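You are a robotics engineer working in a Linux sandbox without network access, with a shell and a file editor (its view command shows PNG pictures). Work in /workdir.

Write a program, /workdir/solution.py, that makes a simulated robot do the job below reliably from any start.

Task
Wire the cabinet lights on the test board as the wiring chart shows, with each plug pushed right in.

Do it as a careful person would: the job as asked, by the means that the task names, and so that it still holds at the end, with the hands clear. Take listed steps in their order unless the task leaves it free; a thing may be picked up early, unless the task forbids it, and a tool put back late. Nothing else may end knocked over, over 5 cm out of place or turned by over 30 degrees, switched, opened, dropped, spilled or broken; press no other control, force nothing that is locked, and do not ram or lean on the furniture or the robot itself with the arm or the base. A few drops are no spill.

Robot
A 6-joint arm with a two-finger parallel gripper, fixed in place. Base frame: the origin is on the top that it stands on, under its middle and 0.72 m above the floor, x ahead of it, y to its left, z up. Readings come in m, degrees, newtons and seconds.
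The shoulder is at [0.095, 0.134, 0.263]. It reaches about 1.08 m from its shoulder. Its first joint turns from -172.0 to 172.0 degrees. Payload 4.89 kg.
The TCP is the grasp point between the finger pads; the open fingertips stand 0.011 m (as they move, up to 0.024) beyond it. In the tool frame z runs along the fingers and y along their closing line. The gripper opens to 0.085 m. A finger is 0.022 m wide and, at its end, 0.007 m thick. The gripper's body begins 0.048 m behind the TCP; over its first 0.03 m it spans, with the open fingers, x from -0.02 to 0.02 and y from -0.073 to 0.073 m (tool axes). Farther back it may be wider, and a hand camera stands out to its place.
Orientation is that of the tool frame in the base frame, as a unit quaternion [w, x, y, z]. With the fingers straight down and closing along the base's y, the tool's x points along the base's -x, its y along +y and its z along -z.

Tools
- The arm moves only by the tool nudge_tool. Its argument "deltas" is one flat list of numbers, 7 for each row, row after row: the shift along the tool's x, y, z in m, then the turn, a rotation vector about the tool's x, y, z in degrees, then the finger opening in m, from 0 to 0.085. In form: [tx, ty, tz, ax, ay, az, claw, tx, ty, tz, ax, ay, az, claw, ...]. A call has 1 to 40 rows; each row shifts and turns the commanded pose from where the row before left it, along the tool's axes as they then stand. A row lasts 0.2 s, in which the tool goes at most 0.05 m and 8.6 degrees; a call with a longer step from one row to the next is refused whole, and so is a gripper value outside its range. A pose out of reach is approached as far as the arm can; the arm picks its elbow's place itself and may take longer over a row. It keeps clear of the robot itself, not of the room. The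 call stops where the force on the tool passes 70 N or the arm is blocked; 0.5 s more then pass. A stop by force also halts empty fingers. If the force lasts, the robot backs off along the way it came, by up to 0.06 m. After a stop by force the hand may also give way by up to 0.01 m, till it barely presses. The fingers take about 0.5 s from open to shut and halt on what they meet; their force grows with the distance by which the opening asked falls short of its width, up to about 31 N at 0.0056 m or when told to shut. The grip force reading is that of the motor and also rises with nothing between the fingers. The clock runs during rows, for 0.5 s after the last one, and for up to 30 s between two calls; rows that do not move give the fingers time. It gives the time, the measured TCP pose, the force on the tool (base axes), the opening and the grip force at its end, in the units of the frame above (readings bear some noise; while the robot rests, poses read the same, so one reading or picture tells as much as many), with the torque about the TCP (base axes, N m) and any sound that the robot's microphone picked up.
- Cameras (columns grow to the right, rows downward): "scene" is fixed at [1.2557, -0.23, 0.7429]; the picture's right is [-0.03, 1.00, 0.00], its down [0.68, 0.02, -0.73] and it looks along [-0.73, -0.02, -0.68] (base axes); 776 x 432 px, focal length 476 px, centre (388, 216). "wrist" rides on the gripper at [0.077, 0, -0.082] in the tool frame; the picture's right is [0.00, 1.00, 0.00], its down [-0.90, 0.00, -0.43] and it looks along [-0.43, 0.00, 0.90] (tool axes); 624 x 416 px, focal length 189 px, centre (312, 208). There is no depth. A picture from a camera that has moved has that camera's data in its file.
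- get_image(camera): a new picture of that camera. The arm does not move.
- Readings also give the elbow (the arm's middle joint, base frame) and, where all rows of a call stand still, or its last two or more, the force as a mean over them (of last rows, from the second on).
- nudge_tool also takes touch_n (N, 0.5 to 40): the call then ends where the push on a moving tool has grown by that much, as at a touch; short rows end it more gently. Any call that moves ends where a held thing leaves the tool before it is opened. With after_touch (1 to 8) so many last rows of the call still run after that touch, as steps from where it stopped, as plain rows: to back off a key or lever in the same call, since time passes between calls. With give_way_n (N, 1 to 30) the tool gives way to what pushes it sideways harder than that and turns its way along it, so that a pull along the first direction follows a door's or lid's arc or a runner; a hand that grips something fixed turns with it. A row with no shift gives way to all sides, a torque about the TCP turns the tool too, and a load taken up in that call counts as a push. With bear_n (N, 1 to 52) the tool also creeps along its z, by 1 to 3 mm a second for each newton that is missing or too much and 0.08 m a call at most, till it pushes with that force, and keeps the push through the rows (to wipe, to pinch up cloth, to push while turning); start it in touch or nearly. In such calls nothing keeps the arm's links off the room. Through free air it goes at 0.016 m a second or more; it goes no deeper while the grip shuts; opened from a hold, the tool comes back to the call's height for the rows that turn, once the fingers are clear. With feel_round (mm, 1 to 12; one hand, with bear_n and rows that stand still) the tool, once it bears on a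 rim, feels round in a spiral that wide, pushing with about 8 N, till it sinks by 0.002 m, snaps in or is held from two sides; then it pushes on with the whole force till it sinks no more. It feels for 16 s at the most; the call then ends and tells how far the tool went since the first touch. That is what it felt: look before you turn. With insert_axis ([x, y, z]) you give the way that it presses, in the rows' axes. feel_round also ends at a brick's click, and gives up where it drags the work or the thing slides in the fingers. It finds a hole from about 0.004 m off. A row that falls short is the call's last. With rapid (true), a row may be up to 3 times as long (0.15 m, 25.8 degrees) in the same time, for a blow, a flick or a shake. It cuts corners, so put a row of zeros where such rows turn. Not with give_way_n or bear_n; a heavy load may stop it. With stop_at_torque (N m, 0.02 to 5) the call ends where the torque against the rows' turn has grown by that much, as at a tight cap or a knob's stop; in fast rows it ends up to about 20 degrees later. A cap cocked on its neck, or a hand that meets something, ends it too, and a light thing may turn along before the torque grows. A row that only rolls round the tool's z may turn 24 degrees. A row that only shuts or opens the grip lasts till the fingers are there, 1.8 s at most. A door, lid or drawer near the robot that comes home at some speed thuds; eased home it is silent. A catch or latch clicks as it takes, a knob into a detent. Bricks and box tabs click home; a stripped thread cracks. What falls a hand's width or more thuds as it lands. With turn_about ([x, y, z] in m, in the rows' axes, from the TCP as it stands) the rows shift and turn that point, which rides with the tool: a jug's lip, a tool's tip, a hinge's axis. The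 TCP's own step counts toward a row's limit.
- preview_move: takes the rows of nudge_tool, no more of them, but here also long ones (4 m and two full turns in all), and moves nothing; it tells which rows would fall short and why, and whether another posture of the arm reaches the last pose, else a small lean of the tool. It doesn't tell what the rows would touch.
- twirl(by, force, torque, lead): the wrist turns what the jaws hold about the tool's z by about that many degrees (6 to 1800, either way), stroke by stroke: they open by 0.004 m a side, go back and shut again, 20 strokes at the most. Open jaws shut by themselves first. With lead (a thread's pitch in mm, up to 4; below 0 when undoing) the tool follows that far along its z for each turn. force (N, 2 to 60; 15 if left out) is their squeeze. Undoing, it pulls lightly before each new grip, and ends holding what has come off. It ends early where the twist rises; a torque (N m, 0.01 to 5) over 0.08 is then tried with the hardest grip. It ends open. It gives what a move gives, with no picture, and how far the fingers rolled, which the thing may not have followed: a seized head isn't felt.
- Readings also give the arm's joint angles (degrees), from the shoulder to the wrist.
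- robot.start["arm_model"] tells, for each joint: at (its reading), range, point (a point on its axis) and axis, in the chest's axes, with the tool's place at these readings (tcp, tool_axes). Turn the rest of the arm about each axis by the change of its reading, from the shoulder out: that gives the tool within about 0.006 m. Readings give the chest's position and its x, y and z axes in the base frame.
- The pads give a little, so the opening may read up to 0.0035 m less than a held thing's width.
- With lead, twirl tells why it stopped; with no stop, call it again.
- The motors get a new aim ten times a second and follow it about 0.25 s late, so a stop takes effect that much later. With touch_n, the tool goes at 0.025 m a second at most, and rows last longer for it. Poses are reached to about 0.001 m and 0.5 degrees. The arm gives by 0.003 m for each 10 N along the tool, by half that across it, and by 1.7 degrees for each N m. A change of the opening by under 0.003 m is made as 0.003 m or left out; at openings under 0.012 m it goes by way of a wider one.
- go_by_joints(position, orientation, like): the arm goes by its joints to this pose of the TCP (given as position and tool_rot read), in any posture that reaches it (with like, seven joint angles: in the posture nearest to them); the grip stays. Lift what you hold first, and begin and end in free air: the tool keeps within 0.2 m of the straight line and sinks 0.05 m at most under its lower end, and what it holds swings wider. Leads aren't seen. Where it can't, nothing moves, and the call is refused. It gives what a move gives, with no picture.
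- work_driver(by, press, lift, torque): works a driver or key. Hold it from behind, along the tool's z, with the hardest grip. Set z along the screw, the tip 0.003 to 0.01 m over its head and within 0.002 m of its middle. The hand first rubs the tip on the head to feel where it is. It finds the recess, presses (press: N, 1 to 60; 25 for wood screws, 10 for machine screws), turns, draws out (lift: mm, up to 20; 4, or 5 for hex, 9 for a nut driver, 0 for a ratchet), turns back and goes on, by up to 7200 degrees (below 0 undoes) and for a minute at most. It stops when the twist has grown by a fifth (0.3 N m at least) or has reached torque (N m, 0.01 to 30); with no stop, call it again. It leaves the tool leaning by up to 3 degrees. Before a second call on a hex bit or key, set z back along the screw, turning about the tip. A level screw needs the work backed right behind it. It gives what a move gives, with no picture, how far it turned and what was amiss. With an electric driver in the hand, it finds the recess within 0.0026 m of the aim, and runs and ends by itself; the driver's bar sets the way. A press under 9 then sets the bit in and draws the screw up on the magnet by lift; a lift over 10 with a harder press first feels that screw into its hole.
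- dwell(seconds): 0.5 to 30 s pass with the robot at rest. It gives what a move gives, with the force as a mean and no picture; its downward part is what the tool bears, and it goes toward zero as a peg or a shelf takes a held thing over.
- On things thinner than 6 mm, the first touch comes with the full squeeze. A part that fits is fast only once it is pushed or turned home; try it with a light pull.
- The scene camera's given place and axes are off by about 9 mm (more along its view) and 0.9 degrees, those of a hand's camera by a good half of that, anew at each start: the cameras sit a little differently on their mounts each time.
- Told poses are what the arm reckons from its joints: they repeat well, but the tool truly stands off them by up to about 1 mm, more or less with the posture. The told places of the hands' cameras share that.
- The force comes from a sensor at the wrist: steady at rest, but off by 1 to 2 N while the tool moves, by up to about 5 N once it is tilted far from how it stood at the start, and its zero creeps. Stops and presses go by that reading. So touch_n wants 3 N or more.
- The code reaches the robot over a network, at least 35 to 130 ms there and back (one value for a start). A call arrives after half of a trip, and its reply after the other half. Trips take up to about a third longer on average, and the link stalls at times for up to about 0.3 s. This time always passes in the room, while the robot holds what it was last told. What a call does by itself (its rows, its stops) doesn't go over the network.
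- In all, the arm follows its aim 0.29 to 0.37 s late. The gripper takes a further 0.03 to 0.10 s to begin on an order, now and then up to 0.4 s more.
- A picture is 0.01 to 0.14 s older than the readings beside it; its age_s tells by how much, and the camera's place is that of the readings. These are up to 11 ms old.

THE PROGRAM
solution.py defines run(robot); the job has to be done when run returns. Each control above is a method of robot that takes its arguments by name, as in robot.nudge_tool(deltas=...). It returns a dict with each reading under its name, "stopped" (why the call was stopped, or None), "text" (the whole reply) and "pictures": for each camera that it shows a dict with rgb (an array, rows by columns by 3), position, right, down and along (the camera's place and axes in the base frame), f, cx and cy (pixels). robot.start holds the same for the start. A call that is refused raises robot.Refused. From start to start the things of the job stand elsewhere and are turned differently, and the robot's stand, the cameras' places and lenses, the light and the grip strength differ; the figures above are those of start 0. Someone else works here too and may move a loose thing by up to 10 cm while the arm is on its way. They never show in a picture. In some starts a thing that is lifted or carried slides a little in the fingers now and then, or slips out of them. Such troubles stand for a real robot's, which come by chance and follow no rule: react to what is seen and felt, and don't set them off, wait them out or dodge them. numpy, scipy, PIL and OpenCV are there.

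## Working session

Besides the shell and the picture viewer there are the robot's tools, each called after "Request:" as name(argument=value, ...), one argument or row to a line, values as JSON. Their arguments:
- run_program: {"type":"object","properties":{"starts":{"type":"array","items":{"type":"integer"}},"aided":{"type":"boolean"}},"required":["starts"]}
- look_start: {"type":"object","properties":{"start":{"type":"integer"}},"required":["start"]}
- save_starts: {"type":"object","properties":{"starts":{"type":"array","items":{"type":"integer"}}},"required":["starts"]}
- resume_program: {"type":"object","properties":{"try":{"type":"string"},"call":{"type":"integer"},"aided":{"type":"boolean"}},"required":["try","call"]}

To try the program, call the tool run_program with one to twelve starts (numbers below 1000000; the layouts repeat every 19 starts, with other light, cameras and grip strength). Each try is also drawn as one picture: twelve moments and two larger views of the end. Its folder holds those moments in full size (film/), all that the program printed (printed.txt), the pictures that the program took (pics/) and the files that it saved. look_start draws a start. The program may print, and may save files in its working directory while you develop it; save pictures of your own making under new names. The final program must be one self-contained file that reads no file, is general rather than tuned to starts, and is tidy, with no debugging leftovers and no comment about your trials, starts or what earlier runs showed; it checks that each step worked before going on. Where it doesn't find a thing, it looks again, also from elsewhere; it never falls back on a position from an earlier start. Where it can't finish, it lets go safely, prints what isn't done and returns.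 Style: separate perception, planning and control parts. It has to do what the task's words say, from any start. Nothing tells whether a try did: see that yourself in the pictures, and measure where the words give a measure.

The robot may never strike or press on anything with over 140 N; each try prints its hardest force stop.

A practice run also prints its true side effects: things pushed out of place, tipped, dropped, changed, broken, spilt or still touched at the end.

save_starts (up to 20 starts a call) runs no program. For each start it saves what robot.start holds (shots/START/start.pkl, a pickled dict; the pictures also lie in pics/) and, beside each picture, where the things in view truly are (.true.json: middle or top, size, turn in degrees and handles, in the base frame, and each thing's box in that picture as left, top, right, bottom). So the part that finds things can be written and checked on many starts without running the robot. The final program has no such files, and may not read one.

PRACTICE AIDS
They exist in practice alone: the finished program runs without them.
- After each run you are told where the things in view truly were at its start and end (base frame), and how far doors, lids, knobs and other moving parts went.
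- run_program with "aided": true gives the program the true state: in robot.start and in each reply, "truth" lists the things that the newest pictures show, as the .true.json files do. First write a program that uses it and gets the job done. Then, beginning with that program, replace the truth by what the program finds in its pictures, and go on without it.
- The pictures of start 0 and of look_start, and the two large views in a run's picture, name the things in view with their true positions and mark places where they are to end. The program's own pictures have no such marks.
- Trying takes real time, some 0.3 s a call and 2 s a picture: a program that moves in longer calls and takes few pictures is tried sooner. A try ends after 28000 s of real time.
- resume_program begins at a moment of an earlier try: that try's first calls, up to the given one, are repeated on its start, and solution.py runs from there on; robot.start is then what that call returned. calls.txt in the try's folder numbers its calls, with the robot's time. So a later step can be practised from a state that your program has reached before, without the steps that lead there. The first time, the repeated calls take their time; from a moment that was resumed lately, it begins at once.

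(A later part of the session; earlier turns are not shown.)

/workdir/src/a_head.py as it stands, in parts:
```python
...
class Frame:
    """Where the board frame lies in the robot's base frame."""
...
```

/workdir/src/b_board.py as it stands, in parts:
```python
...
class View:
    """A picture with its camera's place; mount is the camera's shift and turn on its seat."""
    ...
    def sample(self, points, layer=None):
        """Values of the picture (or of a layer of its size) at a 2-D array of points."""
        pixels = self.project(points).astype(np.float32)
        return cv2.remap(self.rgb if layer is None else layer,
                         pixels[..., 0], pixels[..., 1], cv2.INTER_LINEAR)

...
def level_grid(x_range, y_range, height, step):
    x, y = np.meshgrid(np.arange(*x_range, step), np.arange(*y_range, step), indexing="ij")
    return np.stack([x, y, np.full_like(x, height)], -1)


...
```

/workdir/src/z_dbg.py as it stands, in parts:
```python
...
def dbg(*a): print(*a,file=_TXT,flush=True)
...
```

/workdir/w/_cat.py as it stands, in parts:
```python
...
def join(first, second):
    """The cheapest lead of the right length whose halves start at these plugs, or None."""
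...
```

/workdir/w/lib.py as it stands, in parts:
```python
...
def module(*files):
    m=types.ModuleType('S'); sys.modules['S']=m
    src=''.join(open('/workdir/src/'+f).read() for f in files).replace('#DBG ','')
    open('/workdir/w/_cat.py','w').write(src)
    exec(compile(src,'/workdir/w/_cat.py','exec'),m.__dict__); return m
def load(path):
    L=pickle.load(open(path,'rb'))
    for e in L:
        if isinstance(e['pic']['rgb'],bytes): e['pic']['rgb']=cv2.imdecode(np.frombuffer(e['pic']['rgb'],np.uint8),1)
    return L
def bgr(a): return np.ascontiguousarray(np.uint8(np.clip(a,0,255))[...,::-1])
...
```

```bash
cd /workdir; awk '/MOVE.*B in/{f=1} /MOVE.*DIMMER sensor/{f=0} f' runs/011_start20/dbg.txt | cut -c1-200
```

```text
MOVE (np.float64(0.2), 'white', array([ 0.07 , -0.295,  0.006]), -30, 'B in')
  mv t34.1 [149.1, -283.2, 95.9] ylr -30.2 0.0 0.0 off [0.2, -0.1, 0.4] F [0.0, -0.5, 0.2] w 0.0213  
  pic 8 wrist
  mv t35.8 [98.3, -369.5, 96.3] ylr -30.1 0.0 0.0 off [-0.7, 0.3, 0.8] F [-0.0, 0.3, 0.2] w 0.0213  
  pic 9 wrist
close [([70.4, -295.0, 7.7], np.float64(-33.9), np.float64(-0.5), np.float64(0.142), np.float64(-0.67)), ([70.4, -295.0, 7.7], np.float64(-33.9), np.float64(-0.5), np.float64(0.142), np.float64(-0.67)
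crowd None True [0. 0.]
  mv t38.4 [71.6, -296.6, 43.0] ylr -33.9 0.4 -0.4 off [-0.8, -0.3, -0.2] F [-0.3, -0.0, 0.5] w 0.0213  
  mv t40.0 [72.7, -296.3, 27.0] ylr -33.9 0.6 0.1 off [0.4, -0.1, -0.2] F [-0.3, -0.5, -0.3] w 0.0213  
  mv t41.2 [72.7, -296.3, 27.0] ylr -33.9 0.6 0.1 off [0.3, -0.1, -0.1] F [-0.4, -0.6, 0.0] w 0.0121  
  mv t43.6 [32.9, -301.2, 45.2] ylr -0.1 0.2 -0.1 off [-0.1, -0.2, -0.3] F [-0.2, -0.2, -0.1] w 0.0121  
  mv t44.8 [28.5, -300.7, 45.3] ylr -0.1 0.2 -0.1 off [0.5, 0.3, -0.2] F [0.2, 0.0, -0.5] w 0.0121  
  mv t46.6 [21.8, -301.0, 45.3] ylr -0.1 -0.5 -0.3 off [1.6, -0.1, -0.1] F [0.0, -7.4, 16.6] w 0.0121  
  mv t47.8 [20.9, -301.0, 45.5] ylr 0.0 -0.9 -0.3 off [4.2, -0.1, 0.1] F [13.8, -3.7, -3.0] w 0.0121  
  mv t49.0 [18.1, -301.0, 45.5] ylr 0.0 -0.9 -0.3 off [4.9, -0.1, 0.1] F [13.1, -2.9, -2.7] w 0.0121  {'heard': 'snap'}
  mv t50.2 [16.9, -300.9, 45.8] ylr -0.1 -1.3 -0.3 off [6.2, -0.0, 0.4] F [17.1, -3.1, -4.3] w 0.0121  
  mv t51.4 [16.7, -300.8, 46.0] ylr -0.1 -1.8 -0.5 off [8.5, 0.1, 0.6] F [25.1, -5.7, -5.3] w 0.0121  
push B in [0. 0.] home
  mv t53.0 [16.6, -301.0, 46.1] ylr -0.1 -2.1 -0.3 off [-0.1, -0.2, 0.1] F [0.7, -0.2, 0.1] w 0.0121  
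offset B in [ 2.3 -0.1  0.5]
  mv t54.2 [16.6, -300.9, 46.1] ylr -0.1 -2.1 -0.3 off [-0.1, -0.1, 0.1] F [0.4, -0.1, -0.3] w 0.0207  
  mv t55.2 [15.2, -301.0, 85.8] ylr -0.1 -2.1 -0.2 off [-0.2, -0.5, -0.2] F [-0.3, -0.0, -0.4] w 0.0207  
  mv t57.4 [172.5, -272.2, 183.4] ylr -0.1 -0.1 0.1 off [0.5, 0.4, 0.4] F [-0.3, 0.1, -0.5] w 0.0207  
  pic 10 wrist
bench 14 whi B in-(104,-243) 9/71 | whi (120,188)-(129,247) 22/58 | whi (114,308)-(120,367) 16/64 | whi (165,-412)-(157,-339) 30/50 | whi (59,-190)-(64,-129) 8/72 | bla (64,-0)-(84,-60) 7/73 | blu (13
MOVE (-6.0, 'white', array([ 0.104, -0.243,  0.006]), -30, 'A out')
  mv t60.5 [182.4, -230.6, 95.5] ylr -29.9 0.0 0.0 off [-0.1, 0.1, 0.0] F [-0.4, -0.3, -0.2] w 0.0207  
  pic 11 wrist
  mv t62.2 [132.7, -317.1, 95.7] ylr -29.9 0.0 0.0 off [0.2, 0.2, 0.2] F [-0.8, 0.3, -0.7] w 0.0207  
  pic 12 wrist
close [([103.3, -243.4, 8.0], np.float64(-30.7), np.float64(-0.2), np.float64(0.143), np.float64(-0.68)), ([103.3, -243.4, 8.0], np.float64(-30.7), np.float64(-0.2), np.float64(0.143), np.float64(-0.6
crowd None True [0. 0.]
  mv t64.6 [105.2, -244.9, 43.4] ylr -30.7 0.0 -0.4 off [0.1, -0.4, -0.0] F [-0.4, -0.5, 0.0] w 0.0207  
  mv t66.2 [105.2, -244.9, 27.6] ylr -30.7 0.1 0.2 off [0.1, -0.4, 0.2] F [0.1, 0.6, -0.3] w 0.0207  
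  mv t67.4 [105.2, -244.8, 27.4] ylr -30.7 0.1 0.2 off [0.1, -0.1, -0.1] F [-0.3, 0.5, 0.0] w 0.0121  
  mv t69.6 [34.8, -244.4, 46.0] ylr -0.2 0.2 0.2 off [0.4, -0.3, 0.1] F [-0.1, -0.3, -0.3] w 0.0121  
  mv t70.8 [29.5, -244.3, 45.9] ylr -0.2 0.2 0.2 off [0.1, -0.2, 0.0] F [0.0, -0.2, -0.4] w 0.0121  
  mv t72.6 [22.4, -244.0, 46.4] ylr -0.2 -0.5 -0.1 off [1.0, 0.2, 0.5] F [5.0, 0.5, -2.5] w 0.0121  
  mv t73.8 [21.9, -244.2, 46.5] ylr -0.1 -1.0 -0.1 off [4.0, -0.0, 0.6] F [11.2, -1.5, -1.6] w 0.0121  
  mv t74.9 [19.4, -244.1, 46.7] ylr -0.1 -1.1 -0.1 off [5.0, 0.1, 0.8] F [14.3, -1.6, 0.3] w 0.0121  
  mv t76.2 [16.3, -244.1, 46.8] ylr -0.1 -1.4 -0.2 off [5.4, 0.1, 0.9] F [18.0, -3.1, -0.1] w 0.0121  {'heard': 'snap'}
  mv t77.4 [16.1, -244.0, 47.0] ylr -0.1 -2.1 -0.3 off [7.7, 0.2, 1.1] F [25.3, -5.2, -1.1] w 0.0121  
push A out [0. 0.] home
  mv t78.8 [16.1, -244.0, 47.0] ylr -0.1 -2.1 -0.3 off [0.0, -0.0, 0.0] F [0.2, 0.2, -0.3] w 0.0121  
offset A out [ 1.8 -0.1  1.4]
  mv t80.0 [16.0, -244.1, 46.9] ylr -0.1 -1.9 -0.3 off [-0.1, -0.1, -0.1] F [-0.5, -0.0, -0.1] w 0.0207  
  mv t81.2 [14.8, -243.7, 86.6] ylr -0.1 -2.1 -0.2 off [0.1, 0.1, -0.4] F [-0.4, -0.1, 0.1] w 0.0207  
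  mv t83.4 [172.1, -271.5, 183.8] ylr 0.0 -0.3 -0.2 off [0.1, 0.5, 0.8] F [-0.9, 0.6, -0.1] w 0.0207  
  pic 13 wrist
bench 14 whi B in-A out 8/72 | whi (120,188)-(129,247) 22/58 | whi (114,308)-(120,367) 16/64 | whi (163,-414)-(141,-298) 33/47 | whi (60,-191)-(64,-130) 10/70 | bla (64,-0)-(84,-61) 8/72 | blu (135,11
MOVE (np.float64(0.4), 'white', array([ 0.163, -0.414,  0.006]), 15, 'C in')
  mv t86.9 [236.9, -341.9, 73.3] ylr 14.8 20.0 0.0 off [0.2, 0.2, 0.2] F [-0.7, -0.5, -0.2] w 0.0207  
  pic 14 wrist
  mv t88.6 [262.6, -438.1, 74.2] ylr 14.8 20.0 0.0 off [0.1, 0.6, 1.1] F [-0.9, 0.1, 0.0] w 0.0207  
  pic 15 wrist
close [([163.8, -411.0, 7.2], np.float64(10.0), np.float64(0.7), np.float64(0.129), np.float64(-0.57)), ([163.8, -411.0, 7.2], np.float64(10.0), np.float64(0.7), np.float64(0.129), np.float64(-0.57))]
crowd None False [20.  0.]
  mv t91.3 [178.4, -408.2, 45.3] ylr 10.4 19.1 -0.1 off [0.3, 0.2, 1.0] F [-0.9, -0.0, -0.2] w 0.0207  
  mv t92.9 [173.1, -409.5, 28.9] ylr 10.4 19.1 -0.1 off [0.2, -0.1, -0.3] F [-0.7, -0.1, 0.1] w 0.0207  
  mv t94.1 [173.3, -409.3, 29.1] ylr 10.4 19.1 -0.1 off [0.3, 0.1, 0.0] F [-0.5, -0.7, 0.2] w 0.0121  
  mv t96.1 [42.0, -395.9, 48.7] ylr 0.1 20.0 -0.1 off [0.0, 0.2, 0.2] F [-0.5, -0.3, 0.0] w 0.0121  
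  mv t97.3 [37.8, -396.1, 48.7] ylr 0.1 20.0 -0.1 off [0.8, -0.0, 0.2] F [-0.4, -0.6, -0.1] w 0.0121  
  mv t99.1 [32.0, -395.9, 49.0] ylr 0.2 19.3 -0.1 off [2.7, 0.2, 0.4] F [8.0, -1.7, -2.0] w 0.0121  
  mv t100.3 [30.3, -396.2, 49.3] ylr 0.0 18.9 0.0 off [4.5, -0.1, 0.7] F [12.1, -0.7, -4.0] w 0.0121  
  mv t101.5 [29.4, -396.0, 49.8] ylr 0.2 18.4 -0.2 off [7.1, 0.1, 1.2] F [16.5, -2.3, -5.6] w 0.0121  
  mv t102.7 [25.2, -396.1, 49.3] ylr 0.1 18.6 -0.1 off [6.4, -0.0, 0.7] F [16.0, -2.0, -5.8] w 0.0121  {'heard': 'snap'}
  mv t103.9 [25.1, -396.2, 49.4] ylr 0.1 18.3 -0.1 off [8.8, -0.1, 0.8] F [21.9, -0.9, -7.1] w 0.0121  
push C in [0. 0.] home
  mv t105.5 [25.1, -396.1, 49.4] ylr -0.0 18.3 -0.2 off [-0.0, 0.1, 0.0] F [0.1, -0.5, -0.6] w 0.0121  
offset C in [ 3.2 -0.2  1.3]
  mv t106.7 [25.1, -396.1, 49.4] ylr -0.0 18.3 -0.2 off [-0.0, 0.1, 0.0] F [-0.8, -0.1, -0.6] w 0.0207  
  mv t107.7 [37.7, -395.8, 87.8] ylr -0.0 18.3 -0.2 off [0.0, 0.3, 0.4] F [-0.7, -0.0, -1.1] w 0.0207  
  mv t109.7 [172.6, -355.3, 183.0] ylr 0.0 0.1 0.1 off [0.6, 0.3, 0.0] F [-0.0, 0.1, -0.5] w 0.0207  
  pic 16 wrist
bench 14 whi B in-A out 13/67 | whi C in-(139,-291) 9/71 | whi (120,188)-(129,247) 22/58 | whi (114,308)-(120,367) 16/64 | whi (64,-130)-(60,-189) 11/69 | bla (64,-0)-(84,-61) 8/72 | blu (135,118)-(11
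MOVE (-5.0, 'white', array([ 0.139, -0.291,  0.006]), -15, 'B out')
  mv t112.8 [185.9, -355.3, 95.5] ylr -14.9 -0.2 -0.1 off [-0.3, 0.0, 0.0] F [-0.2, 0.4, 0.0] w 0.0207  
  pic 17 wrist
  mv t114.5 [212.2, -258.6, 95.6] ylr -14.9 -0.2 -0.1 off [0.2, 0.2, 0.1] F [-0.3, 0.4, -0.7] w 0.0207  
  pic 18 wrist
close [([142.0, -293.2, 7.5], np.float64(-12.5), np.float64(1.1), np.float64(0.101), np.float64(-0.35)), ([142.0, -293.2, 7.5], np.float64(-12.5), np.float64(1.1), np.float64(0.101), np.float64(-0.35)
crowd cord across False [0. 0.]
  mv t117.7 [179.1, -306.1, 36.1] ylr -33.0 0.1 0.1 off [-0.1, -0.4, 0.1] F [-0.1, 0.5, 0.1] w 0.016  
  mv t119.6 [179.2, -305.8, 24.4] ylr -33.0 0.1 -0.0 off [0.0, -0.1, 2.4] F [-0.1, 0.3, 0.8] w 0.016 stopped in row 5: the force on the tool changed by as much as was asked; the commanded pose now lie
  mv t120.6 [179.2, -305.7, 25.0] ylr -33.0 0.1 0.1 off [-0.0, 0.1, -0.4] F [-0.4, 0.6, 0.2] w 0.016  
  mv t121.8 [179.1, -305.7, 25.0] ylr -33.0 0.1 0.1 off [-0.1, 0.1, -0.2] F [-0.3, 0.3, 0.1] w 0.0027  
  mv t124.4 [212.5, -327.8, 27.0] ylr -33.0 0.1 0.1 off [-0.2, -0.2, -0.2] F [-0.3, 0.4, -0.2] w 0.0027  
  mv t125.6 [212.6, -327.9, 26.9] ylr -33.0 0.1 0.1 off [-0.0, -0.2, -0.2] F [-0.3, 0.3, -0.2] w 0.0207  
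  mv t126.8 [212.5, -327.8, 67.0] ylr -33.0 0.1 0.1 off [-0.2, -0.1, -0.1] F [-0.1, -0.0, -0.8] w 0.0207  
  mv t129.0 [172.2, -343.6, 183.1] ylr -0.2 0.2 -0.2 off [0.2, -0.1, 0.1] F [-0.2, -0.1, -0.7] w 0.0207  
  pic 19 wrist
bench 14 whi B in-A out 8/72 | whi C in-(184,-294) 16/64 | whi (120,188)-(129,247) 22/58 | whi (114,308)-(120,367) 16/64 | whi (59,-188)-(64,-127) 11/69 | bla (64,-0)-(84,-61) 8/72 | blu (135,118)-(11
MOVE (-6.0, 'white', array([ 0.184, -0.294,  0.006]), -67, 'B out')
  mv t133.0 [161.8, -370.4, 95.9] ylr -67.5 -0.1 0.1 off [-0.2, 0.1, 0.4] F [-0.5, 0.8, -0.1] w 0.0207  
  pic 20 wrist
  mv t134.7 [254.0, -331.7, 95.8] ylr -67.5 -0.2 -0.0 off [-0.4, 0.6, 0.3] F [-0.4, -0.1, 0.1] w 0.0207  
  pic 21 wrist
close [([183.2, -295.4, 6.8], np.float64(-67.4), np.float64(-0.2), np.float64(0.109), np.float64(-0.48)), ([183.2, -295.4, 6.8], np.float64(-67.4), np.float64(-0.2), np.float64(0.109), np.float64(-0.4
crowd None False [0. 0.]
  mv t137.0 [183.6, -297.6, 42.6] ylr -67.5 0.5 0.1 off [-0.5, -0.3, 0.3] F [-0.4, 0.4, -0.4] w 0.0207  
  mv t138.6 [184.1, -297.2, 26.5] ylr -67.5 0.4 -0.0 off [0.1, 0.1, 0.2] F [-0.4, -0.1, -0.1] w 0.0204  
  mv t139.8 [184.1, -297.2, 26.5] ylr -67.5 0.5 0.1 off [0.0, 0.0, 0.1] F [-0.3, -0.1, 0.3] w 0.0121  
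  mv t143.0 [34.7, -338.8, 46.8] ylr -0.1 -0.1 -0.1 off [-0.0, 0.3, 0.4] F [-0.4, 0.6, -0.3] w 0.0121  
  mv t144.2 [30.0, -339.0, 46.5] ylr -0.1 -0.1 -0.1 off [0.3, 0.1, 0.1] F [-0.2, 0.1, -0.7] w 0.0121  
  mv t145.9 [23.0, -339.1, 46.8] ylr -0.1 -0.1 -0.1 off [1.2, -0.0, 0.4] F [5.2, 2.7, -1.9] w 0.0121  
  mv t147.2 [20.1, -339.2, 46.7] ylr 0.0 -0.3 -0.1 off [1.8, -0.1, 0.3] F [6.6, 1.3, 5.5] w 0.0121  
  mv t148.3 [17.3, -338.9, 47.5] ylr 0.0 -0.3 -0.1 off [2.5, 0.2, 1.1] F [7.4, -0.3, 8.8] w 0.0121  {'heard': 'snap'}
  mv t149.5 [14.8, -338.9, 47.1] ylr -0.1 -0.5 -0.1 off [2.5, 0.2, 0.7] F [-0.3, -6.6, -4.4] w 0.0121  
  mv t150.7 [13.0, -339.3, 46.5] ylr -0.1 -0.8 0.0 off [3.2, -0.2, 0.1] F [-0.3, -7.5, 31.3] w 0.0121  
  mv t151.9 [12.8, -339.2, 46.0] ylr 0.0 -1.1 0.0 off [5.5, -0.1, -0.4] F [7.1, -10.2, 29.4] w 0.0121  
push B out [0. 0.] home
  mv t153.3 [13.5, -339.1, 44.5] ylr 0.0 -1.5 0.2 off [0.7, 0.1, -1.5] F [-3.2, -0.2, 24.8] w 0.0121  
offset B out [-1. -0. -1.]
  mv t155.0 [13.3, -339.1, 44.2] ylr 0.0 -1.7 0.1 off [0.5, 0.1, -1.8] F [-0.5, 0.3, -0.4] w 0.0216  
  mv t156.0 [12.2, -339.9, 85.7] ylr 0.0 -1.0 -0.1 off [0.2, -0.7, -0.3] F [-0.9, 0.6, -0.7] w 0.0216  
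  mv t158.2 [171.9, -344.8, 183.0] ylr 0.0 -0.1 0.0 off [-0.1, 0.3, 0.0] F [-0.3, 0.1, -0.1] w 0.0216  
  pic 22 wrist
bench 14 whi B in-A out 9/71 | whi C in-B out 8/72 | whi (120,188)-(129,247) 22/58 | whi (114,308)-(120,367) 16/64 | whi (59,-188)-(64,-127) 8/72 | bla (64,-0)-(84,-61) 8/72 | blu (135,118)-(114,61) 1
```

```bash
cd /workdir; grep -v '^  mv\|^  pic\|^bench' runs/011_start28/dbg.txt | sed 's/np.float64//g' | cut -c1-150
```

```text
spot 0.6268327 0.19499999999996998 0.55499999999997 0.0
spot 0.7213466 0.1849999999999702 0.5899999999999692 0.0
board Frame(x=(0.18797360393606716), y=(0.5857478420556379), yaw=(0.00016488920817927244)) [-7.41867325e-04  1.26615579e-03  7.30735754e-05 -4.1588855
 -3.95998510e-03 -3.65935135e-03]
MOVE ((0.0), 'white', array([ 0.066, -0.278,  0.006]), -22, 'B in')
close [([67.3, -278.6, 7.3], (-22.6), (-0.7), (0.114), (-0.49)), ([67.3, -278.6, 7.3], (-22.6), (-0.7), (0.114), (-0.49))]
crowd None False [0. 0.]
push B in [0. 0.] home
offset B in [-1.8 -0.9  0.8]
MOVE (-6.0, 'white', array([ 0.088, -0.222,  0.006]), -30, 'A out')
close [([88.9, -222.8, 7.3], (-32.3), (-0.6), (0.118), (-0.53)), ([88.9, -222.8, 7.3], (-32.3), (-0.6), (0.118), (-0.53))]
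crowd None False [0. 0.]
push A out [0. 0.] home
offset A out [ 1.5 -0.7  0.1]
MOVE ((0.0), 'white', array([ 0.059, -0.401,  0.006]), 22, 'B out')
close [([60.3, -400.3, 6.3], (19.9), (1.0), (0.1), (-0.39)), ([60.3, -400.3, 6.3], (19.9), (1.0), (0.1), (-0.39))]
crowd None False [10.  0.]
push B out [0. 0.] home
offset B out [ 1.8 -0.8  0.1]
MOVE (-6.0, 'white', array([ 0.078, -0.457,  0.006]), 38, 'C in')
close [([79.8, -455.1, 6.4], (34.8), (0.5), (0.101), (-0.39)), ([79.8, -455.1, 6.4], (34.8), (0.5), (0.101), (-0.39))]
crowd None False [20.  0.]
push C in [0. 0.] home
offset C in [ 3.4 -1.1  0.6]
MOVE ((0.0), 'white', array([0.072, 0.269, 0.006]), 0, 'D out')
close [([75.5, 268.1, 6.8], (-3.5), (0.5), (0.142), (-0.54)), ([75.5, 268.1, 6.8], (-3.5), (0.5), (0.142), (-0.54))]
crowd None False [0. 0.]
push D out [0. 0.] home
offset D out [ 2.4 -0.6  0.9]
MOVE (-6.0, 'white', array([0.076, 0.327, 0.006]), -30, 'E in')
close [([76.2, 326.3, 7.7], (-26.0), (0.9), (0.194), (-0.75)), ([76.2, 326.3, 7.7], (-26.0), (1.0), (0.194), (-0.76))]
crowd None True [10.  0.]
push E in [0. 0.] home
offset E in [ 2.  -0.4  2.1]
MOVE ((2.7), 'blue', array([0.135, 0.11 , 0.006]), -8, 'MOTION SENSOR out')
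close [([135.8, 111.5, 6.7], (-11.5), (-0.1), (0.082), (-0.32)), ([135.8, 111.5, 6.7], (-11.5), (-0.1), (0.082), (-0.32))]
crowd None False [0. 0.]
push MOTION SENSOR out [0. 0.] home
offset MOTION SENSOR out [ 1.8 -0.8  1.3]
MOVE (-6.0, 'blue', array([0.11 , 0.044, 0.006]), 45, 'DIMMER sensor')
close [([110.6, 44.7, 6.9], (45.8), (-0.3), (0.105), (-0.46)), ([110.6, 44.7, 6.9], (45.8), (-0.3), (0.105), (-0.46))]
crowd None False [0. 0.]
push DIMMER sensor [0. 0.] home
offset DIMMER sensor [ 2.7 -0.7  1.1]
MOVE ((0.6), 'white', array([0.072, 0.206, 0.006]), -8, 'D in')
close [([74.0, 204.6, 7.5], (-4.4), (-0.5), (0.099), (-0.42)), ([74.0, 204.6, 7.5], (-4.4), (-0.5), (0.099), (-0.42))]
crowd None False [0. 0.]
push D in [0. 0.] home
offset D in [ 2.5 -0.6  1.6]
MOVE (-5.0, 'white', array([0.066, 0.144, 0.006]), 7, 'DIMMER stove')
close [([69.0, 144.7, 7.0], (3.1), (0.5), (0.112), (-0.5)), ([69.0, 144.7, 7.0], (3.1), (0.5), (0.112), (-0.5))]
crowd cord beside False [0. 0.]
push DIMMER stove [0. 0.] home
offset DIMMER stove [ 1.8 -0.8  2.2]
MOVE ((3.0), 'black', array([ 0.092, -0.068,  0.006]), 7, 'POWER SUPPLY out')
close [([91.7, -69.2, 4.4], (4.4), (1.0), (0.111), (-0.42)), ([91.7, -69.2, 4.4], (4.4), (1.0), (0.111), (-0.42))]
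crowd None False [0. 0.]
push POWER SUPPLY out [0. 0.] missed
push POWER SUPPLY out [ 0.    -0.003] home
offset POWER SUPPLY out [ 2.  -0.6 -1.6]
MOVE (-6.0, 'black', array([ 0.082, -0.013,  0.006]), -38, 'DIMMER power')
close [([83.2, -13.6, 4.4], (-39.8), (-2.1), (0.1), (-0.36)), ([83.2, -13.6, 4.4], (-39.8), (-2.1), (0.1), (-0.36))]
crowd None False [0. 0.]
push DIMMER power [0. 0.] home
offset DIMMER power [ 3.  -1.  -0.8]
MOVE ((3.6), 'white', array([ 0.114, -0.164,  0.006]), -8, 'A in')
close [([115.3, -163.8, 6.6], (-11.2), (0.2), (0.106), (-0.44)), ([115.3, -163.8, 6.6], (-11.2), (0.0), (0.105), (-0.44))]
crowd None False [0. 0.]
push A in [0. 0.] home
offset A in [ 2.  -0.7  0.8]
MOVE (3.0, 'white', array([ 0.127, -0.105,  0.006]), -15, 'DIMMER sink')
close [([128.2, -105.3, 7.1], (-12.7), (-1.2), (0.109), (-0.42)), ([128.2, -105.3, 7.1], (-12.7), (-1.2), (0.109), (-0.41))]
crowd cord across False [0. 0.]
MOVE (-6.0, 'white', array([ 0.179, -0.102,  0.006]), -67, 'DIMMER sink')
close [([178.5, -103.1, 7.3], (-67.1), (-0.1), (0.114), (-0.52)), ([178.5, -103.1, 7.3], (-67.1), (-0.1), (0.114), (-0.52))]
crowd None False [0. 0.]
push DIMMER sink [0. 0.] home
offset DIMMER sink [ 2.  -0.5  1.1]
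MOVE None
```

```bash
cd /workdir; cat w/mont.py; cat > w/v1.py <<'E'
from lib import *
S=module('a_head.py','b_board.py','c_leads.py')
L=load(sys.argv[1]+'/log.pkl')
ims=[]
for k in map(int,sys.argv[3:]):
    e=L[k]; v=S.View(e['pic'],S.Frame(*e['frame']),e['mount'])
    y=float(sys.argv[2])
    g=S.level_grid((-0.02,0.06),(y-0.1,y+0.1),0.032,0.00016)
    im=bgr(v.sample(g))
    for x in (0,0.002,0.028):
        r=int((x+0.02)/0.00016); im[r,::6]=(0,0,255)
    ims.append(im)
cv2.imwrite('w/a.png',np.vstack(ims))
E
python3 w/v1.py runs/011_start20 -0.32 19 22
```

```text
import cv2, numpy as np, pickle, sys
def mont(ims,cols,path='w/a.png',scale=1):
    h=max(i.shape[0] for i in ims); w=max(i.shape[1] for i in ims)
    rows=-(-len(ims)//cols)
    out=np.zeros((rows*h,cols*w,3),np.uint8)
    for k,i in enumerate(ims):
        out[(k//cols)*h:(k//cols)*h+i.shape[0],(k%cols)*w:(k%cols)*w+i.shape[1]]=i
    if scale!=1: out=cv2.resize(out,None,fx=scale,fy=scale,interpolation=cv2.INTER_CUBIC if scale>1 else cv2.INTER_AREA)
    cv2.imwrite(path,out)
```

View /workdir/w/a.png

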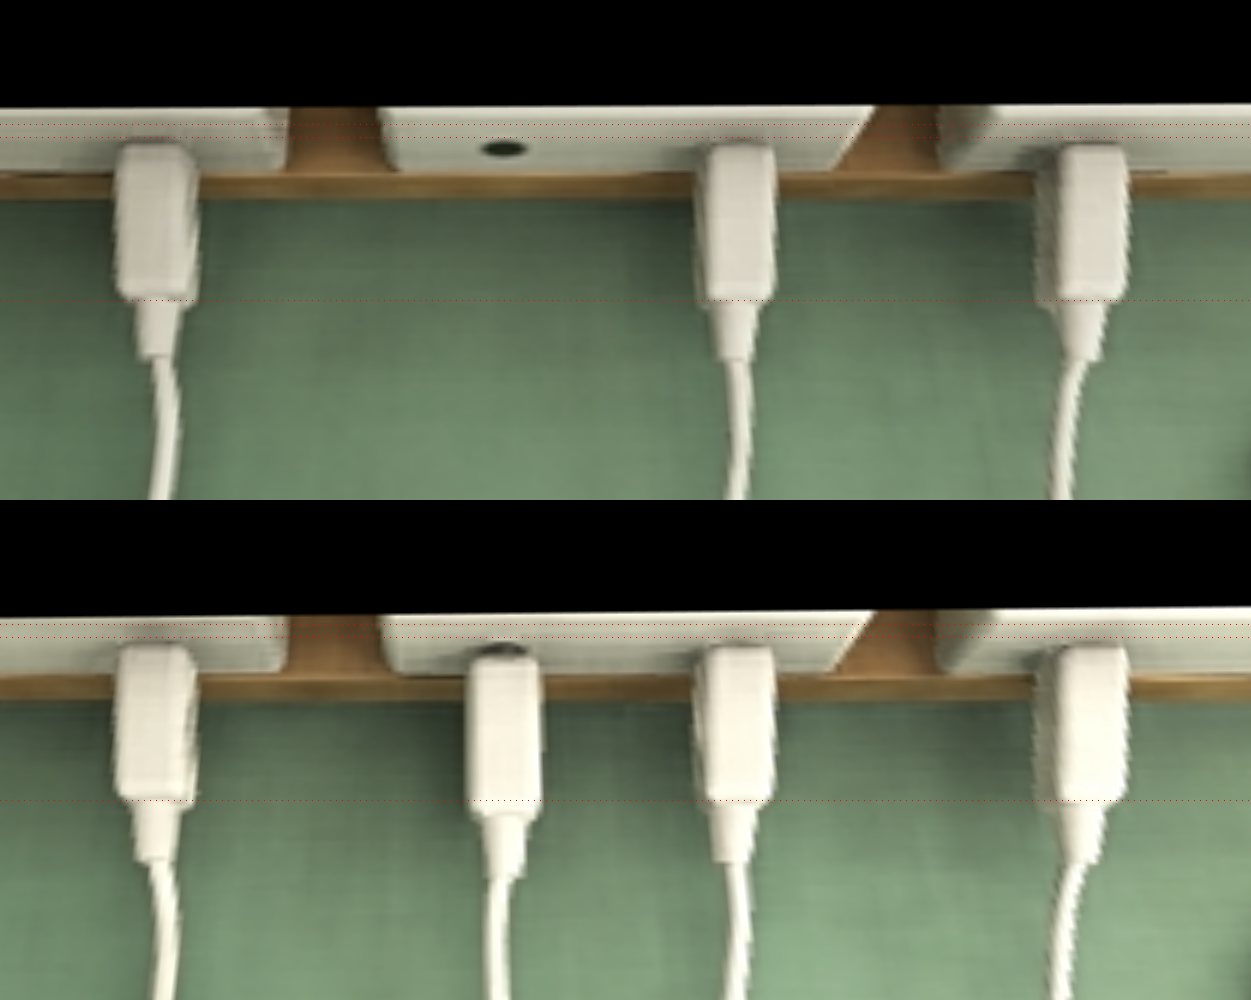

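```bash
cd /workdir; awk '/MOVE.*B in/{f=1} /MOVE.*A out/{f=0} f' runs/011_start28/dbg.txt | cut -c1-150 | grep -v bench;  awk '/MOVE.*POWER SUPPLY/{f=1} /MOVE.*A in/{f=0} f' runs/011_start28/dbg.txt | cut -c1-150 | grep -v bench; head -12 runs/011_start28/calls.txt | cut -c1-200
```

```text
MOVE (np.float64(0.0), 'white', array([ 0.066, -0.278,  0.006]), -22, 'B in')
  mv t32.2 [141.9, -255.9, 95.1] ylr -22.6 0.1 -0.1 off [-1.0, -0.3, -0.4] F [-0.4, -0.3, 0.4] w 0.0211  
  pic 8 wrist
  mv t33.9 [103.8, -347.7, 95.4] ylr -22.5 0.1 -0.0 off [-0.8, 0.3, -0.1] F [0.2, 0.4, -0.1] w 0.0211  
  pic 9 wrist
close [([67.3, -278.6, 7.3], np.float64(-22.6), np.float64(-0.7), np.float64(0.114), np.float64(-0.49)), ([67.3, -278.6, 7.3], np.float64(-22.6), np.f
crowd None False [0. 0.]
  mv t36.2 [69.5, -279.6, 43.1] ylr -22.6 0.6 0.0 off [-0.1, 0.0, 0.3] F [-0.2, -0.2, 0.4] w 0.0211  
  mv t37.8 [69.2, -280.0, 26.3] ylr -22.6 0.6 0.0 off [-0.2, -0.5, -0.5] F [-0.4, -0.1, 0.1] w 0.0211  
  mv t38.9 [69.2, -280.0, 26.3] ylr -22.6 0.6 0.0 off [-0.1, -0.3, -0.3] F [-0.5, -0.5, 0.6] w 0.0121  
  mv t40.9 [33.4, -300.7, 45.7] ylr 0.1 0.1 -0.1 off [0.4, 0.3, 0.2] F [-0.2, -0.2, 0.2] w 0.0121  
  mv t42.0 [28.0, -300.7, 45.8] ylr 0.1 0.1 -0.1 off [-0.0, 0.3, 0.3] F [0.3, -0.0, -0.2] w 0.0121  
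  mv t43.8 [21.1, -301.4, 46.7] ylr 0.2 -0.1 -0.3 off [1.1, -0.5, 1.1] F [-3.0, -8.3, 6.7] w 0.0121  
  mv t44.9 [17.9, -301.4, 46.6] ylr 0.2 -0.1 -0.5 off [1.4, -0.5, 1.0] F [6.0, -2.1, -21.8] w 0.0121  
  mv t46.0 [16.0, -301.6, 46.2] ylr 0.1 -0.5 -0.5 off [3.0, -0.7, 0.6] F [2.6, -7.9, -3.4] w 0.0121  {'heard': 'snap'}
  mv t47.2 [15.2, -301.6, 46.2] ylr 0.1 -0.9 -0.5 off [4.7, -0.7, 0.6] F [22.0, 3.4, -34.3] w 0.0121  
  mv t48.4 [14.4, -301.5, 46.4] ylr -0.0 -1.1 -0.3 off [6.4, -0.6, 0.8] F [10.0, -11.4, 5.6] w 0.0121  
  mv t49.5 [12.9, -301.7, 46.2] ylr -0.0 -1.4 -0.2 off [7.4, -0.9, 0.6] F [17.9, -9.4, 35.9] w 0.0121  
  mv t50.6 [12.8, -301.6, 46.4] ylr 0.1 -1.3 -0.5 off [9.8, -0.8, 0.8] F [28.8, -8.7, -1.0] w 0.0121  
push B in [0. 0.] home
  mv t52.2 [12.9, -301.7, 46.3] ylr 0.1 -0.9 -0.3 off [0.1, -0.1, -0.1] F [-3.3, 1.6, 0.4] w 0.0121  
offset B in [-1.8 -0.9  0.8]
  mv t53.4 [13.8, -301.7, 46.2] ylr 0.1 -1.1 -0.5 off [1.0, -0.0, -0.2] F [0.1, -0.2, 0.1] w 0.0209  
  mv t54.3 [12.6, -301.6, 86.2] ylr 0.1 -1.1 -0.3 off [0.7, -0.3, -0.2] F [0.1, 0.1, -0.2] w 0.0209  
  mv t56.5 [172.7, -261.3, 182.8] ylr 0.1 0.0 0.0 off [0.7, -0.3, -0.2] F [-0.9, -0.4, -0.4] w 0.0209  
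  pic 10 wrist
MOVE (np.float64(3.0), 'black', array([ 0.092, -0.068,  0.006]), 7, 'POWER SUPPLY out')
  mv t292.6 [147.1, -10.6, 95.6] ylr 7.4 -0.0 0.3 off [0.1, -0.2, 0.1] F [-0.5, 0.0, 0.0] w 0.0209  
  pic 38 wrist
  mv t294.3 [159.5, -109.9, 95.3] ylr 7.4 -0.0 0.3 off [-0.6, -0.4, -0.2] F [-0.5, 0.6, -0.2] w 0.0209  
  pic 39 wrist
close [([91.7, -69.2, 4.4], np.float64(4.4), np.float64(1.0), np.float64(0.111), np.float64(-0.42)), ([91.7, -69.2, 4.4], np.float64(4.4), np.float64(
crowd None False [0. 0.]
  mv t297.4 [92.0, -69.4, 41.8] ylr 4.3 -1.3 -0.0 off [-1.0, -0.2, 0.1] F [-0.1, -0.5, 0.5] w 0.0209  
  mv t299.0 [93.6, -69.1, 25.8] ylr 4.3 -1.1 -0.0 off [0.3, 0.0, 0.1] F [-0.3, 0.0, 0.8] w 0.0209  
  mv t300.1 [93.6, -69.1, 25.9] ylr 4.3 -1.1 -0.0 off [0.2, 0.0, 0.2] F [-0.2, -0.3, 0.9] w 0.0121  
  mv t301.9 [34.1, -135.5, 48.5] ylr 0.1 0.0 0.0 off [-0.0, 0.2, 0.5] F [-0.1, -0.1, 0.3] w 0.0121  
  mv t303.0 [28.6, -135.2, 48.4] ylr 0.1 0.0 0.0 off [-0.5, 0.5, 0.4] F [-0.2, 0.1, -0.1] w 0.0121  
  mv t304.8 [25.9, -135.7, 48.7] ylr -0.0 -0.8 0.0 off [5.0, -0.2, 0.5] F [12.5, 0.1, -1.8] w 0.0121  
push POWER SUPPLY out [0. 0.] missed
  mv t306.1 [30.1, -135.7, 48.5] ylr 0.1 0.0 0.0 off [0.3, -0.2, 0.3] F [-0.5, -0.3, -0.3] w 0.0121  
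  mv t307.3 [29.3, -135.5, 44.5] ylr 0.1 0.0 0.0 off [0.2, 0.2, -0.5] F [-0.5, 0.0, -0.5] w 0.0121  
  mv t309.1 [23.9, -135.8, 45.4] ylr -0.0 -0.5 0.1 off [2.7, -0.2, 0.6] F [6.0, 0.1, 0.7] w 0.0121  
  mv t310.3 [22.2, -135.7, 45.5] ylr -0.0 -0.5 -0.1 off [4.5, -0.1, 0.7] F [12.6, -0.8, 0.7] w 0.0121  
  mv t311.4 [20.7, -135.8, 45.6] ylr -0.0 -1.0 -0.1 off [6.5, -0.2, 0.8] F [19.6, -2.0, 0.0] w 0.0121  
  mv t312.6 [16.7, -135.6, 45.7] ylr -0.0 -0.9 -0.1 off [6.0, 0.0, 0.9] F [17.4, -0.5, -0.2] w 0.0121  {'heard': 'snap'}
  mv t313.7 [16.6, -135.6, 45.7] ylr -0.0 -1.1 -0.1 off [8.4, 0.0, 0.9] F [23.0, -2.6, -0.8] w 0.0121  
push POWER SUPPLY out [ 0.    -0.003] home
  mv t315.3 [16.6, -135.6, 45.7] ylr -0.0 -1.0 -0.1 off [0.0, 0.0, 0.0] F [-2.5, 1.6, 0.2] w 0.0121  
offset POWER SUPPLY out [ 2.  -0.6 -1.6]
  mv t316.4 [17.4, -136.1, 45.8] ylr -0.0 -1.0 -0.1 off [0.8, -0.5, 0.1] F [-0.1, -0.3, 0.4] w 0.0209  
  mv t317.4 [16.7, -135.9, 86.0] ylr -0.0 -1.1 -0.1 off [0.9, -0.4, 0.3] F [-0.3, -0.2, -0.2] w 0.0209  
  mv t319.5 [173.0, -71.8, 182.6] ylr -0.0 0.2 -0.2 off [1.0, 0.2, -0.4] F [-0.7, 0.0, 0.0] w 0.0209  
  pic 40 wrist
MOVE (-6.0, 'black', array([ 0.082, -0.013,  0.006]), -38, 'DIMMER power')
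  mv t323.5 [162.2, -11.0, 94.9] ylr -37.5 0.1 -0.1 off [0.4, -0.3, -0.6] F [-0.0, -0.5, 0.3] w 0.0209  
  pic 41 wrist
  mv t325.1 [100.8, -90.0, 95.3] ylr -37.5 0.1 -0.1 off [-0.2, 0.0, -0.2] F [0.1, -0.3, 0.1] w 0.0209  
  pic 42 wrist
close [([83.2, -13.6, 4.4], np.float64(-39.8), np.float64(-2.1), np.float64(0.1), np.float64(-0.36)), ([83.2, -13.6, 4.4], np.float64(-39.8), np.float
crowd None False [0. 0.]
  mv t328.1 [85.6, -15.8, 41.5] ylr -39.8 2.1 -0.0 off [-0.2, 0.0, -0.4] F [-0.3, -0.7, 0.6] w 0.0209  
  mv t329.7 [85.9, -15.7, 25.6] ylr -39.8 2.1 -0.0 off [0.6, -0.2, -0.3] F [-0.2, -0.7, 0.8] w 0.0209  
  mv t330.8 [85.8, -15.8, 25.6] ylr -39.8 2.1 -0.0 off [0.3, -0.2, -0.2] F [-0.5, -0.8, 0.8] w 0.0121  
  mv t333.2 [35.0, -19.5, 48.3] ylr 0.1 -0.0 0.1 off [0.4, 0.2, 0.0] F [-0.2, 0.0, -0.1] w 0.0121  
  mv t334.3 [29.6, -19.1, 47.7] ylr -0.0 0.0 0.1 off [0.0, 0.6, -0.6] F [-0.1, 0.0, -0.2] w 0.0121  
  mv t336.1 [24.1, -19.8, 46.7] ylr -0.0 -0.6 0.0 off [2.5, -0.3, -1.4] F [7.2, -0.0, -4.0] w 0.0121  
  mv t337.2 [22.5, -19.8, 46.9] ylr -0.1 -0.8 0.1 off [4.4, -0.3, -1.2] F [11.9, -0.1, -4.0] w 0.0121  
  mv t338.4 [21.6, -19.7, 47.1] ylr -0.2 -1.3 -0.1 off [7.0, -0.2, -1.0] F [19.5, -2.3, -4.7] w 0.0121  
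  mv t339.5 [17.5, -20.1, 46.8] ylr -0.2 -1.1 0.0 off [6.4, -0.6, -1.3] F [19.2, -1.2, -5.5] w 0.0121  {'heard': 'snap'}
  mv t340.7 [17.5, -20.0, 46.9] ylr -0.1 -1.3 0.0 off [8.9, -0.5, -1.2] F [24.7, -0.6, -8.2] w 0.0121  
push DIMMER power [0. 0.] home
  mv t342.2 [17.5, -20.0, 46.8] ylr -0.1 -1.1 -0.1 off [0.0, 0.0, -0.1] F [0.0, 0.0, -0.3] w 0.0121  
offset DIMMER power [ 3.  -1.  -0.8]
  mv t343.4 [17.5, -20.0, 46.8] ylr -0.1 -1.1 -0.1 off [0.0, 0.0, -0.1] F [-0.3, -0.2, -0.5] w 0.0209  
  mv t344.3 [17.1, -20.3, 86.7] ylr -0.1 -1.1 -0.1 off [0.5, -0.3, -0.2] F [-0.4, -0.3, -0.6] w 0.0209  
  mv t346.5 [171.8, -73.6, 183.7] ylr -0.1 -0.2 0.0 off [-0.2, 0.2, 0.7] F [-0.5, -0.6, -0.5] w 0.0209  
  pic 43 wrist
1 0.9 s nudge_tool
2 5.0 s nudge_tool
3 5.1 s get_image
4 10.7 s nudge_tool
5 10.7 s get_image
6 13.9 s nudge_tool
7 14.0 s get_image
8 15.9 s nudge_tool
9 16.0 s get_image
10 18.2 s nudge_tool
11 18.2 s get_image
12 22.0 s nudge_tool
```

View /workdir/runs/011_start28/film.png

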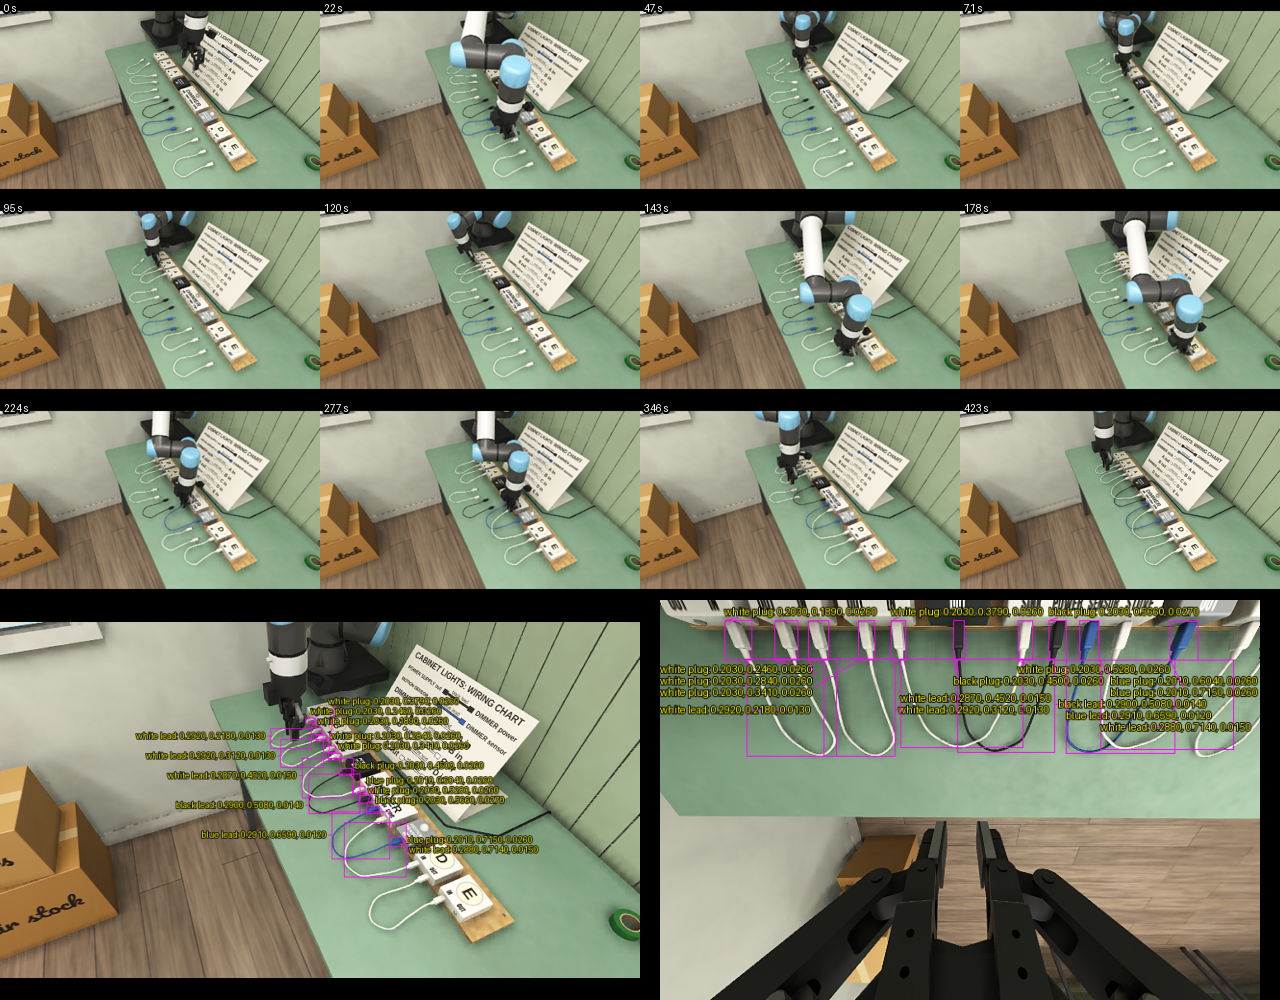

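```bash
cd /workdir; cat > w/push.py <<'E'
import sys,re,ast,numpy as np
for d in sys.argv[1:]:
    print(d); buf=[]
    for l in open(d+'/dbg.txt'):
        if l.startswith('  mv'):
            m=re.match(r'  mv t(\S+) (\[.*?\]) ylr (\S+) (\S+) (\S+) off (\[.*?\]) F (\[.*?\]) w (\S+)(.*)',l)
            buf.append((ast.literal_eval(m[2]),float(m[4]),ast.literal_eval(m[6]),ast.literal_eval(m[7]),'snap' in l))
        elif l.startswith('push'):
            k=len(buf)
            while k>0 and buf[k-1][2][0]>0.9: k-=1
            seq=buf[k:]
            print('  %-38s'%l.strip()[5:],'lean %.0f'%buf[k-1][1],' '.join('%.1f(%.0f,%.0f,%.0f)%s'%(p[0],*F,'*' if s else '') for p,_,o,F,s in seq)); buf=[]
E
python3 w/push.py runs/011_*
```

```text
runs/011_start20
  B in [0. 0.] home                      lean 0 21.8(0,-7,17) 20.9(14,-4,-3) 18.1(13,-3,-3)* 16.9(17,-3,-4) 16.7(25,-6,-5)
  A out [0. 0.] home                     lean 0 22.4(5,0,-2) 21.9(11,-2,-2) 19.4(14,-2,0) 16.3(18,-3,-0)* 16.1(25,-5,-1)
  C in [0. 0.] home                      lean 20 32.0(8,-2,-2) 30.3(12,-1,-4) 29.4(16,-2,-6) 25.2(16,-2,-6)* 25.1(22,-1,-7)
  B out [0. 0.] home                     lean -0 23.0(5,3,-2) 20.1(7,1,6) 17.3(7,-0,9)* 14.8(-0,-7,-4) 13.0(-0,-8,31) 12.8(7,-10,29)
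  DIMMER sensor [0. 0.] home             lean -0 26.7(4,-2,2) 23.8(5,-2,1) 22.0(10,-2,2) 20.3(16,-2,2) 17.1(15,-1,0)* 16.1(20,-1,1) 16.1(27,0,-0)
  MOTION SENSOR out [0. 0.] home         lean -0 26.7(5,0,-0) 23.9(6,-1,0) 22.3(9,-0,-0) 21.3(15,1,-1) 20.2(22,3,-2) 16.0(22,2,-2)* 15.9(27,1,-3)
  DIMMER stove [0. 0.] home              lean -0 23.8(8,-0,-1) 22.1(14,1,-2) 21.3(18,-0,0) 16.7(17,0,1)* 16.7(23,3,-2)
  D in [0. 0.] home                      lean 0 23.5(4,0,-1) 21.5(8,-1,-1) 18.2(9,2,-1)* 17.2(14,2,-1) 17.1(18,1,-1)
  D out [0. 0.] home                     lean -0 23.9(6,0,-3) 22.5(10,-1,-3) 21.1(16,1,-4) 20.1(20,2,-4) 16.4(19,3,-4)* 16.2(24,2,-4)
  E in [0. 0.] home                      lean 20 31.1(4,-1,-0) 29.3(7,-2,-1) 26.0(7,-0,0)* 25.1(11,-1,-1) 25.0(16,0,-2)
  DIMMER sink [0. 0.] home               lean 0 23.0(5,0,-1) 21.7(9,-1,-1) 18.3(10,1,-2)* 16.8(12,2,-2) 16.7(21,-0,-3)
  A in [0. 0.] home                      lean -0 23.7(6,-0,-0) 22.2(12,-0,1) 20.8(18,-1,-0) 16.5(18,0,-1)* 16.5(27,-1,-1)
  DIMMER power [0. 0.] home              lean 0 23.8(5,0,-3) 22.3(10,-1,-4) 21.4(17,-1,-5) 20.3(25,-0,-7) 16.2(26,-0,-7)* 16.2(30,-1,-7)
  POWER SUPPLY out [0. 0.] home          lean -0 22.9(3,-0,-4) 21.3(9,0,-5) 19.5(15,1,-6) 15.8(14,0,-6)* 15.7(20,0,-9)
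runs/011_start28
  B in [0. 0.] home                      lean 0 21.1(-3,-8,7) 17.9(6,-2,-22) 16.0(3,-8,-3)* 15.2(22,3,-34) 14.4(10,-11,6) 12.9(18,-9,36) 12.8(29,-9,-1)
  A out [0. 0.] home                     lean -0 16.7(2,-2,-5)* 16.3(10,-2,-2)
  B out [0. 0.] home                     lean 10 26.5(9,-0,-6) 25.4(14,-3,-4) 21.4(14,-2,-4)* 20.4(17,-2,-5) 20.3(25,-6,-6)
  C in [0. 0.] home                      lean 20 30.9(7,-4,-2) 27.5(9,-3,-3) 25.7(12,-3,-4)* 25.5(17,-2,-6)
  D out [0. 0.] home                     lean -0 23.2(7,-1,1) 21.8(11,-0,1) 18.3(10,1,2)* 17.2(14,-0,1) 17.1(20,-0,1)
  E in [0. 0.] home                      lean 10 27.8(5,-3,1) 26.3(8,-1,1) 25.4(12,-3,2) 21.5(12,-3,2)* 20.7(14,-2,3) 20.6(22,-0,2)
  MOTION SENSOR out [0. 0.] home         lean -0 23.6(3,-1,0) 21.6(6,-1,-0) 18.7(8,0,-0) 16.6(11,-1,-0)* 16.5(16,-1,-1)
  DIMMER sensor [0. 0.] home             lean -0 26.9(4,0,-0) 23.4(5,1,-1) 22.1(9,1,-1) 18.4(9,2,-1)* 17.3(12,0,-1) 17.1(18,2,-2)
  D in [0. 0.] home                      lean 0 24.3(5,-1,-1) 23.0(9,-1,1) 21.6(14,0,0) 17.7(15,0,0)* 17.2(20,-0,-0)
  DIMMER stove [0. 0.] home              lean 0 23.5(6,-1,0) 22.2(11,-1,2) 20.9(16,2,1) 17.4(16,0,1)* 16.4(21,1,1) 16.2(26,1,0)
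  POWER SUPPLY out [0. 0.] missed        lean 0 25.9(12,0,-2)
  POWER SUPPLY out [ 0.    -0.003] home  lean 0 23.9(6,0,1) 22.2(13,-1,1) 20.7(20,-2,0) 16.7(17,-0,-0)* 16.6(23,-3,-1)
  DIMMER power [0. 0.] home              lean 0 24.1(7,-0,-4) 22.5(12,-0,-4) 21.6(20,-2,-5) 17.5(19,-1,-6)* 17.5(25,-1,-8)
  A in [0. 0.] home                      lean 0 23.9(7,-2,-1) 22.3(12,-1,-1) 20.5(20,-2,-0) 16.7(16,-1,0)* 16.6(25,-2,-4)
  DIMMER sink [0. 0.] home               lean 0 23.1(4,-2,3) 21.1(8,0,2) 17.6(8,0,2)* 16.7(12,0,1) 16.6(19,1,0)
```

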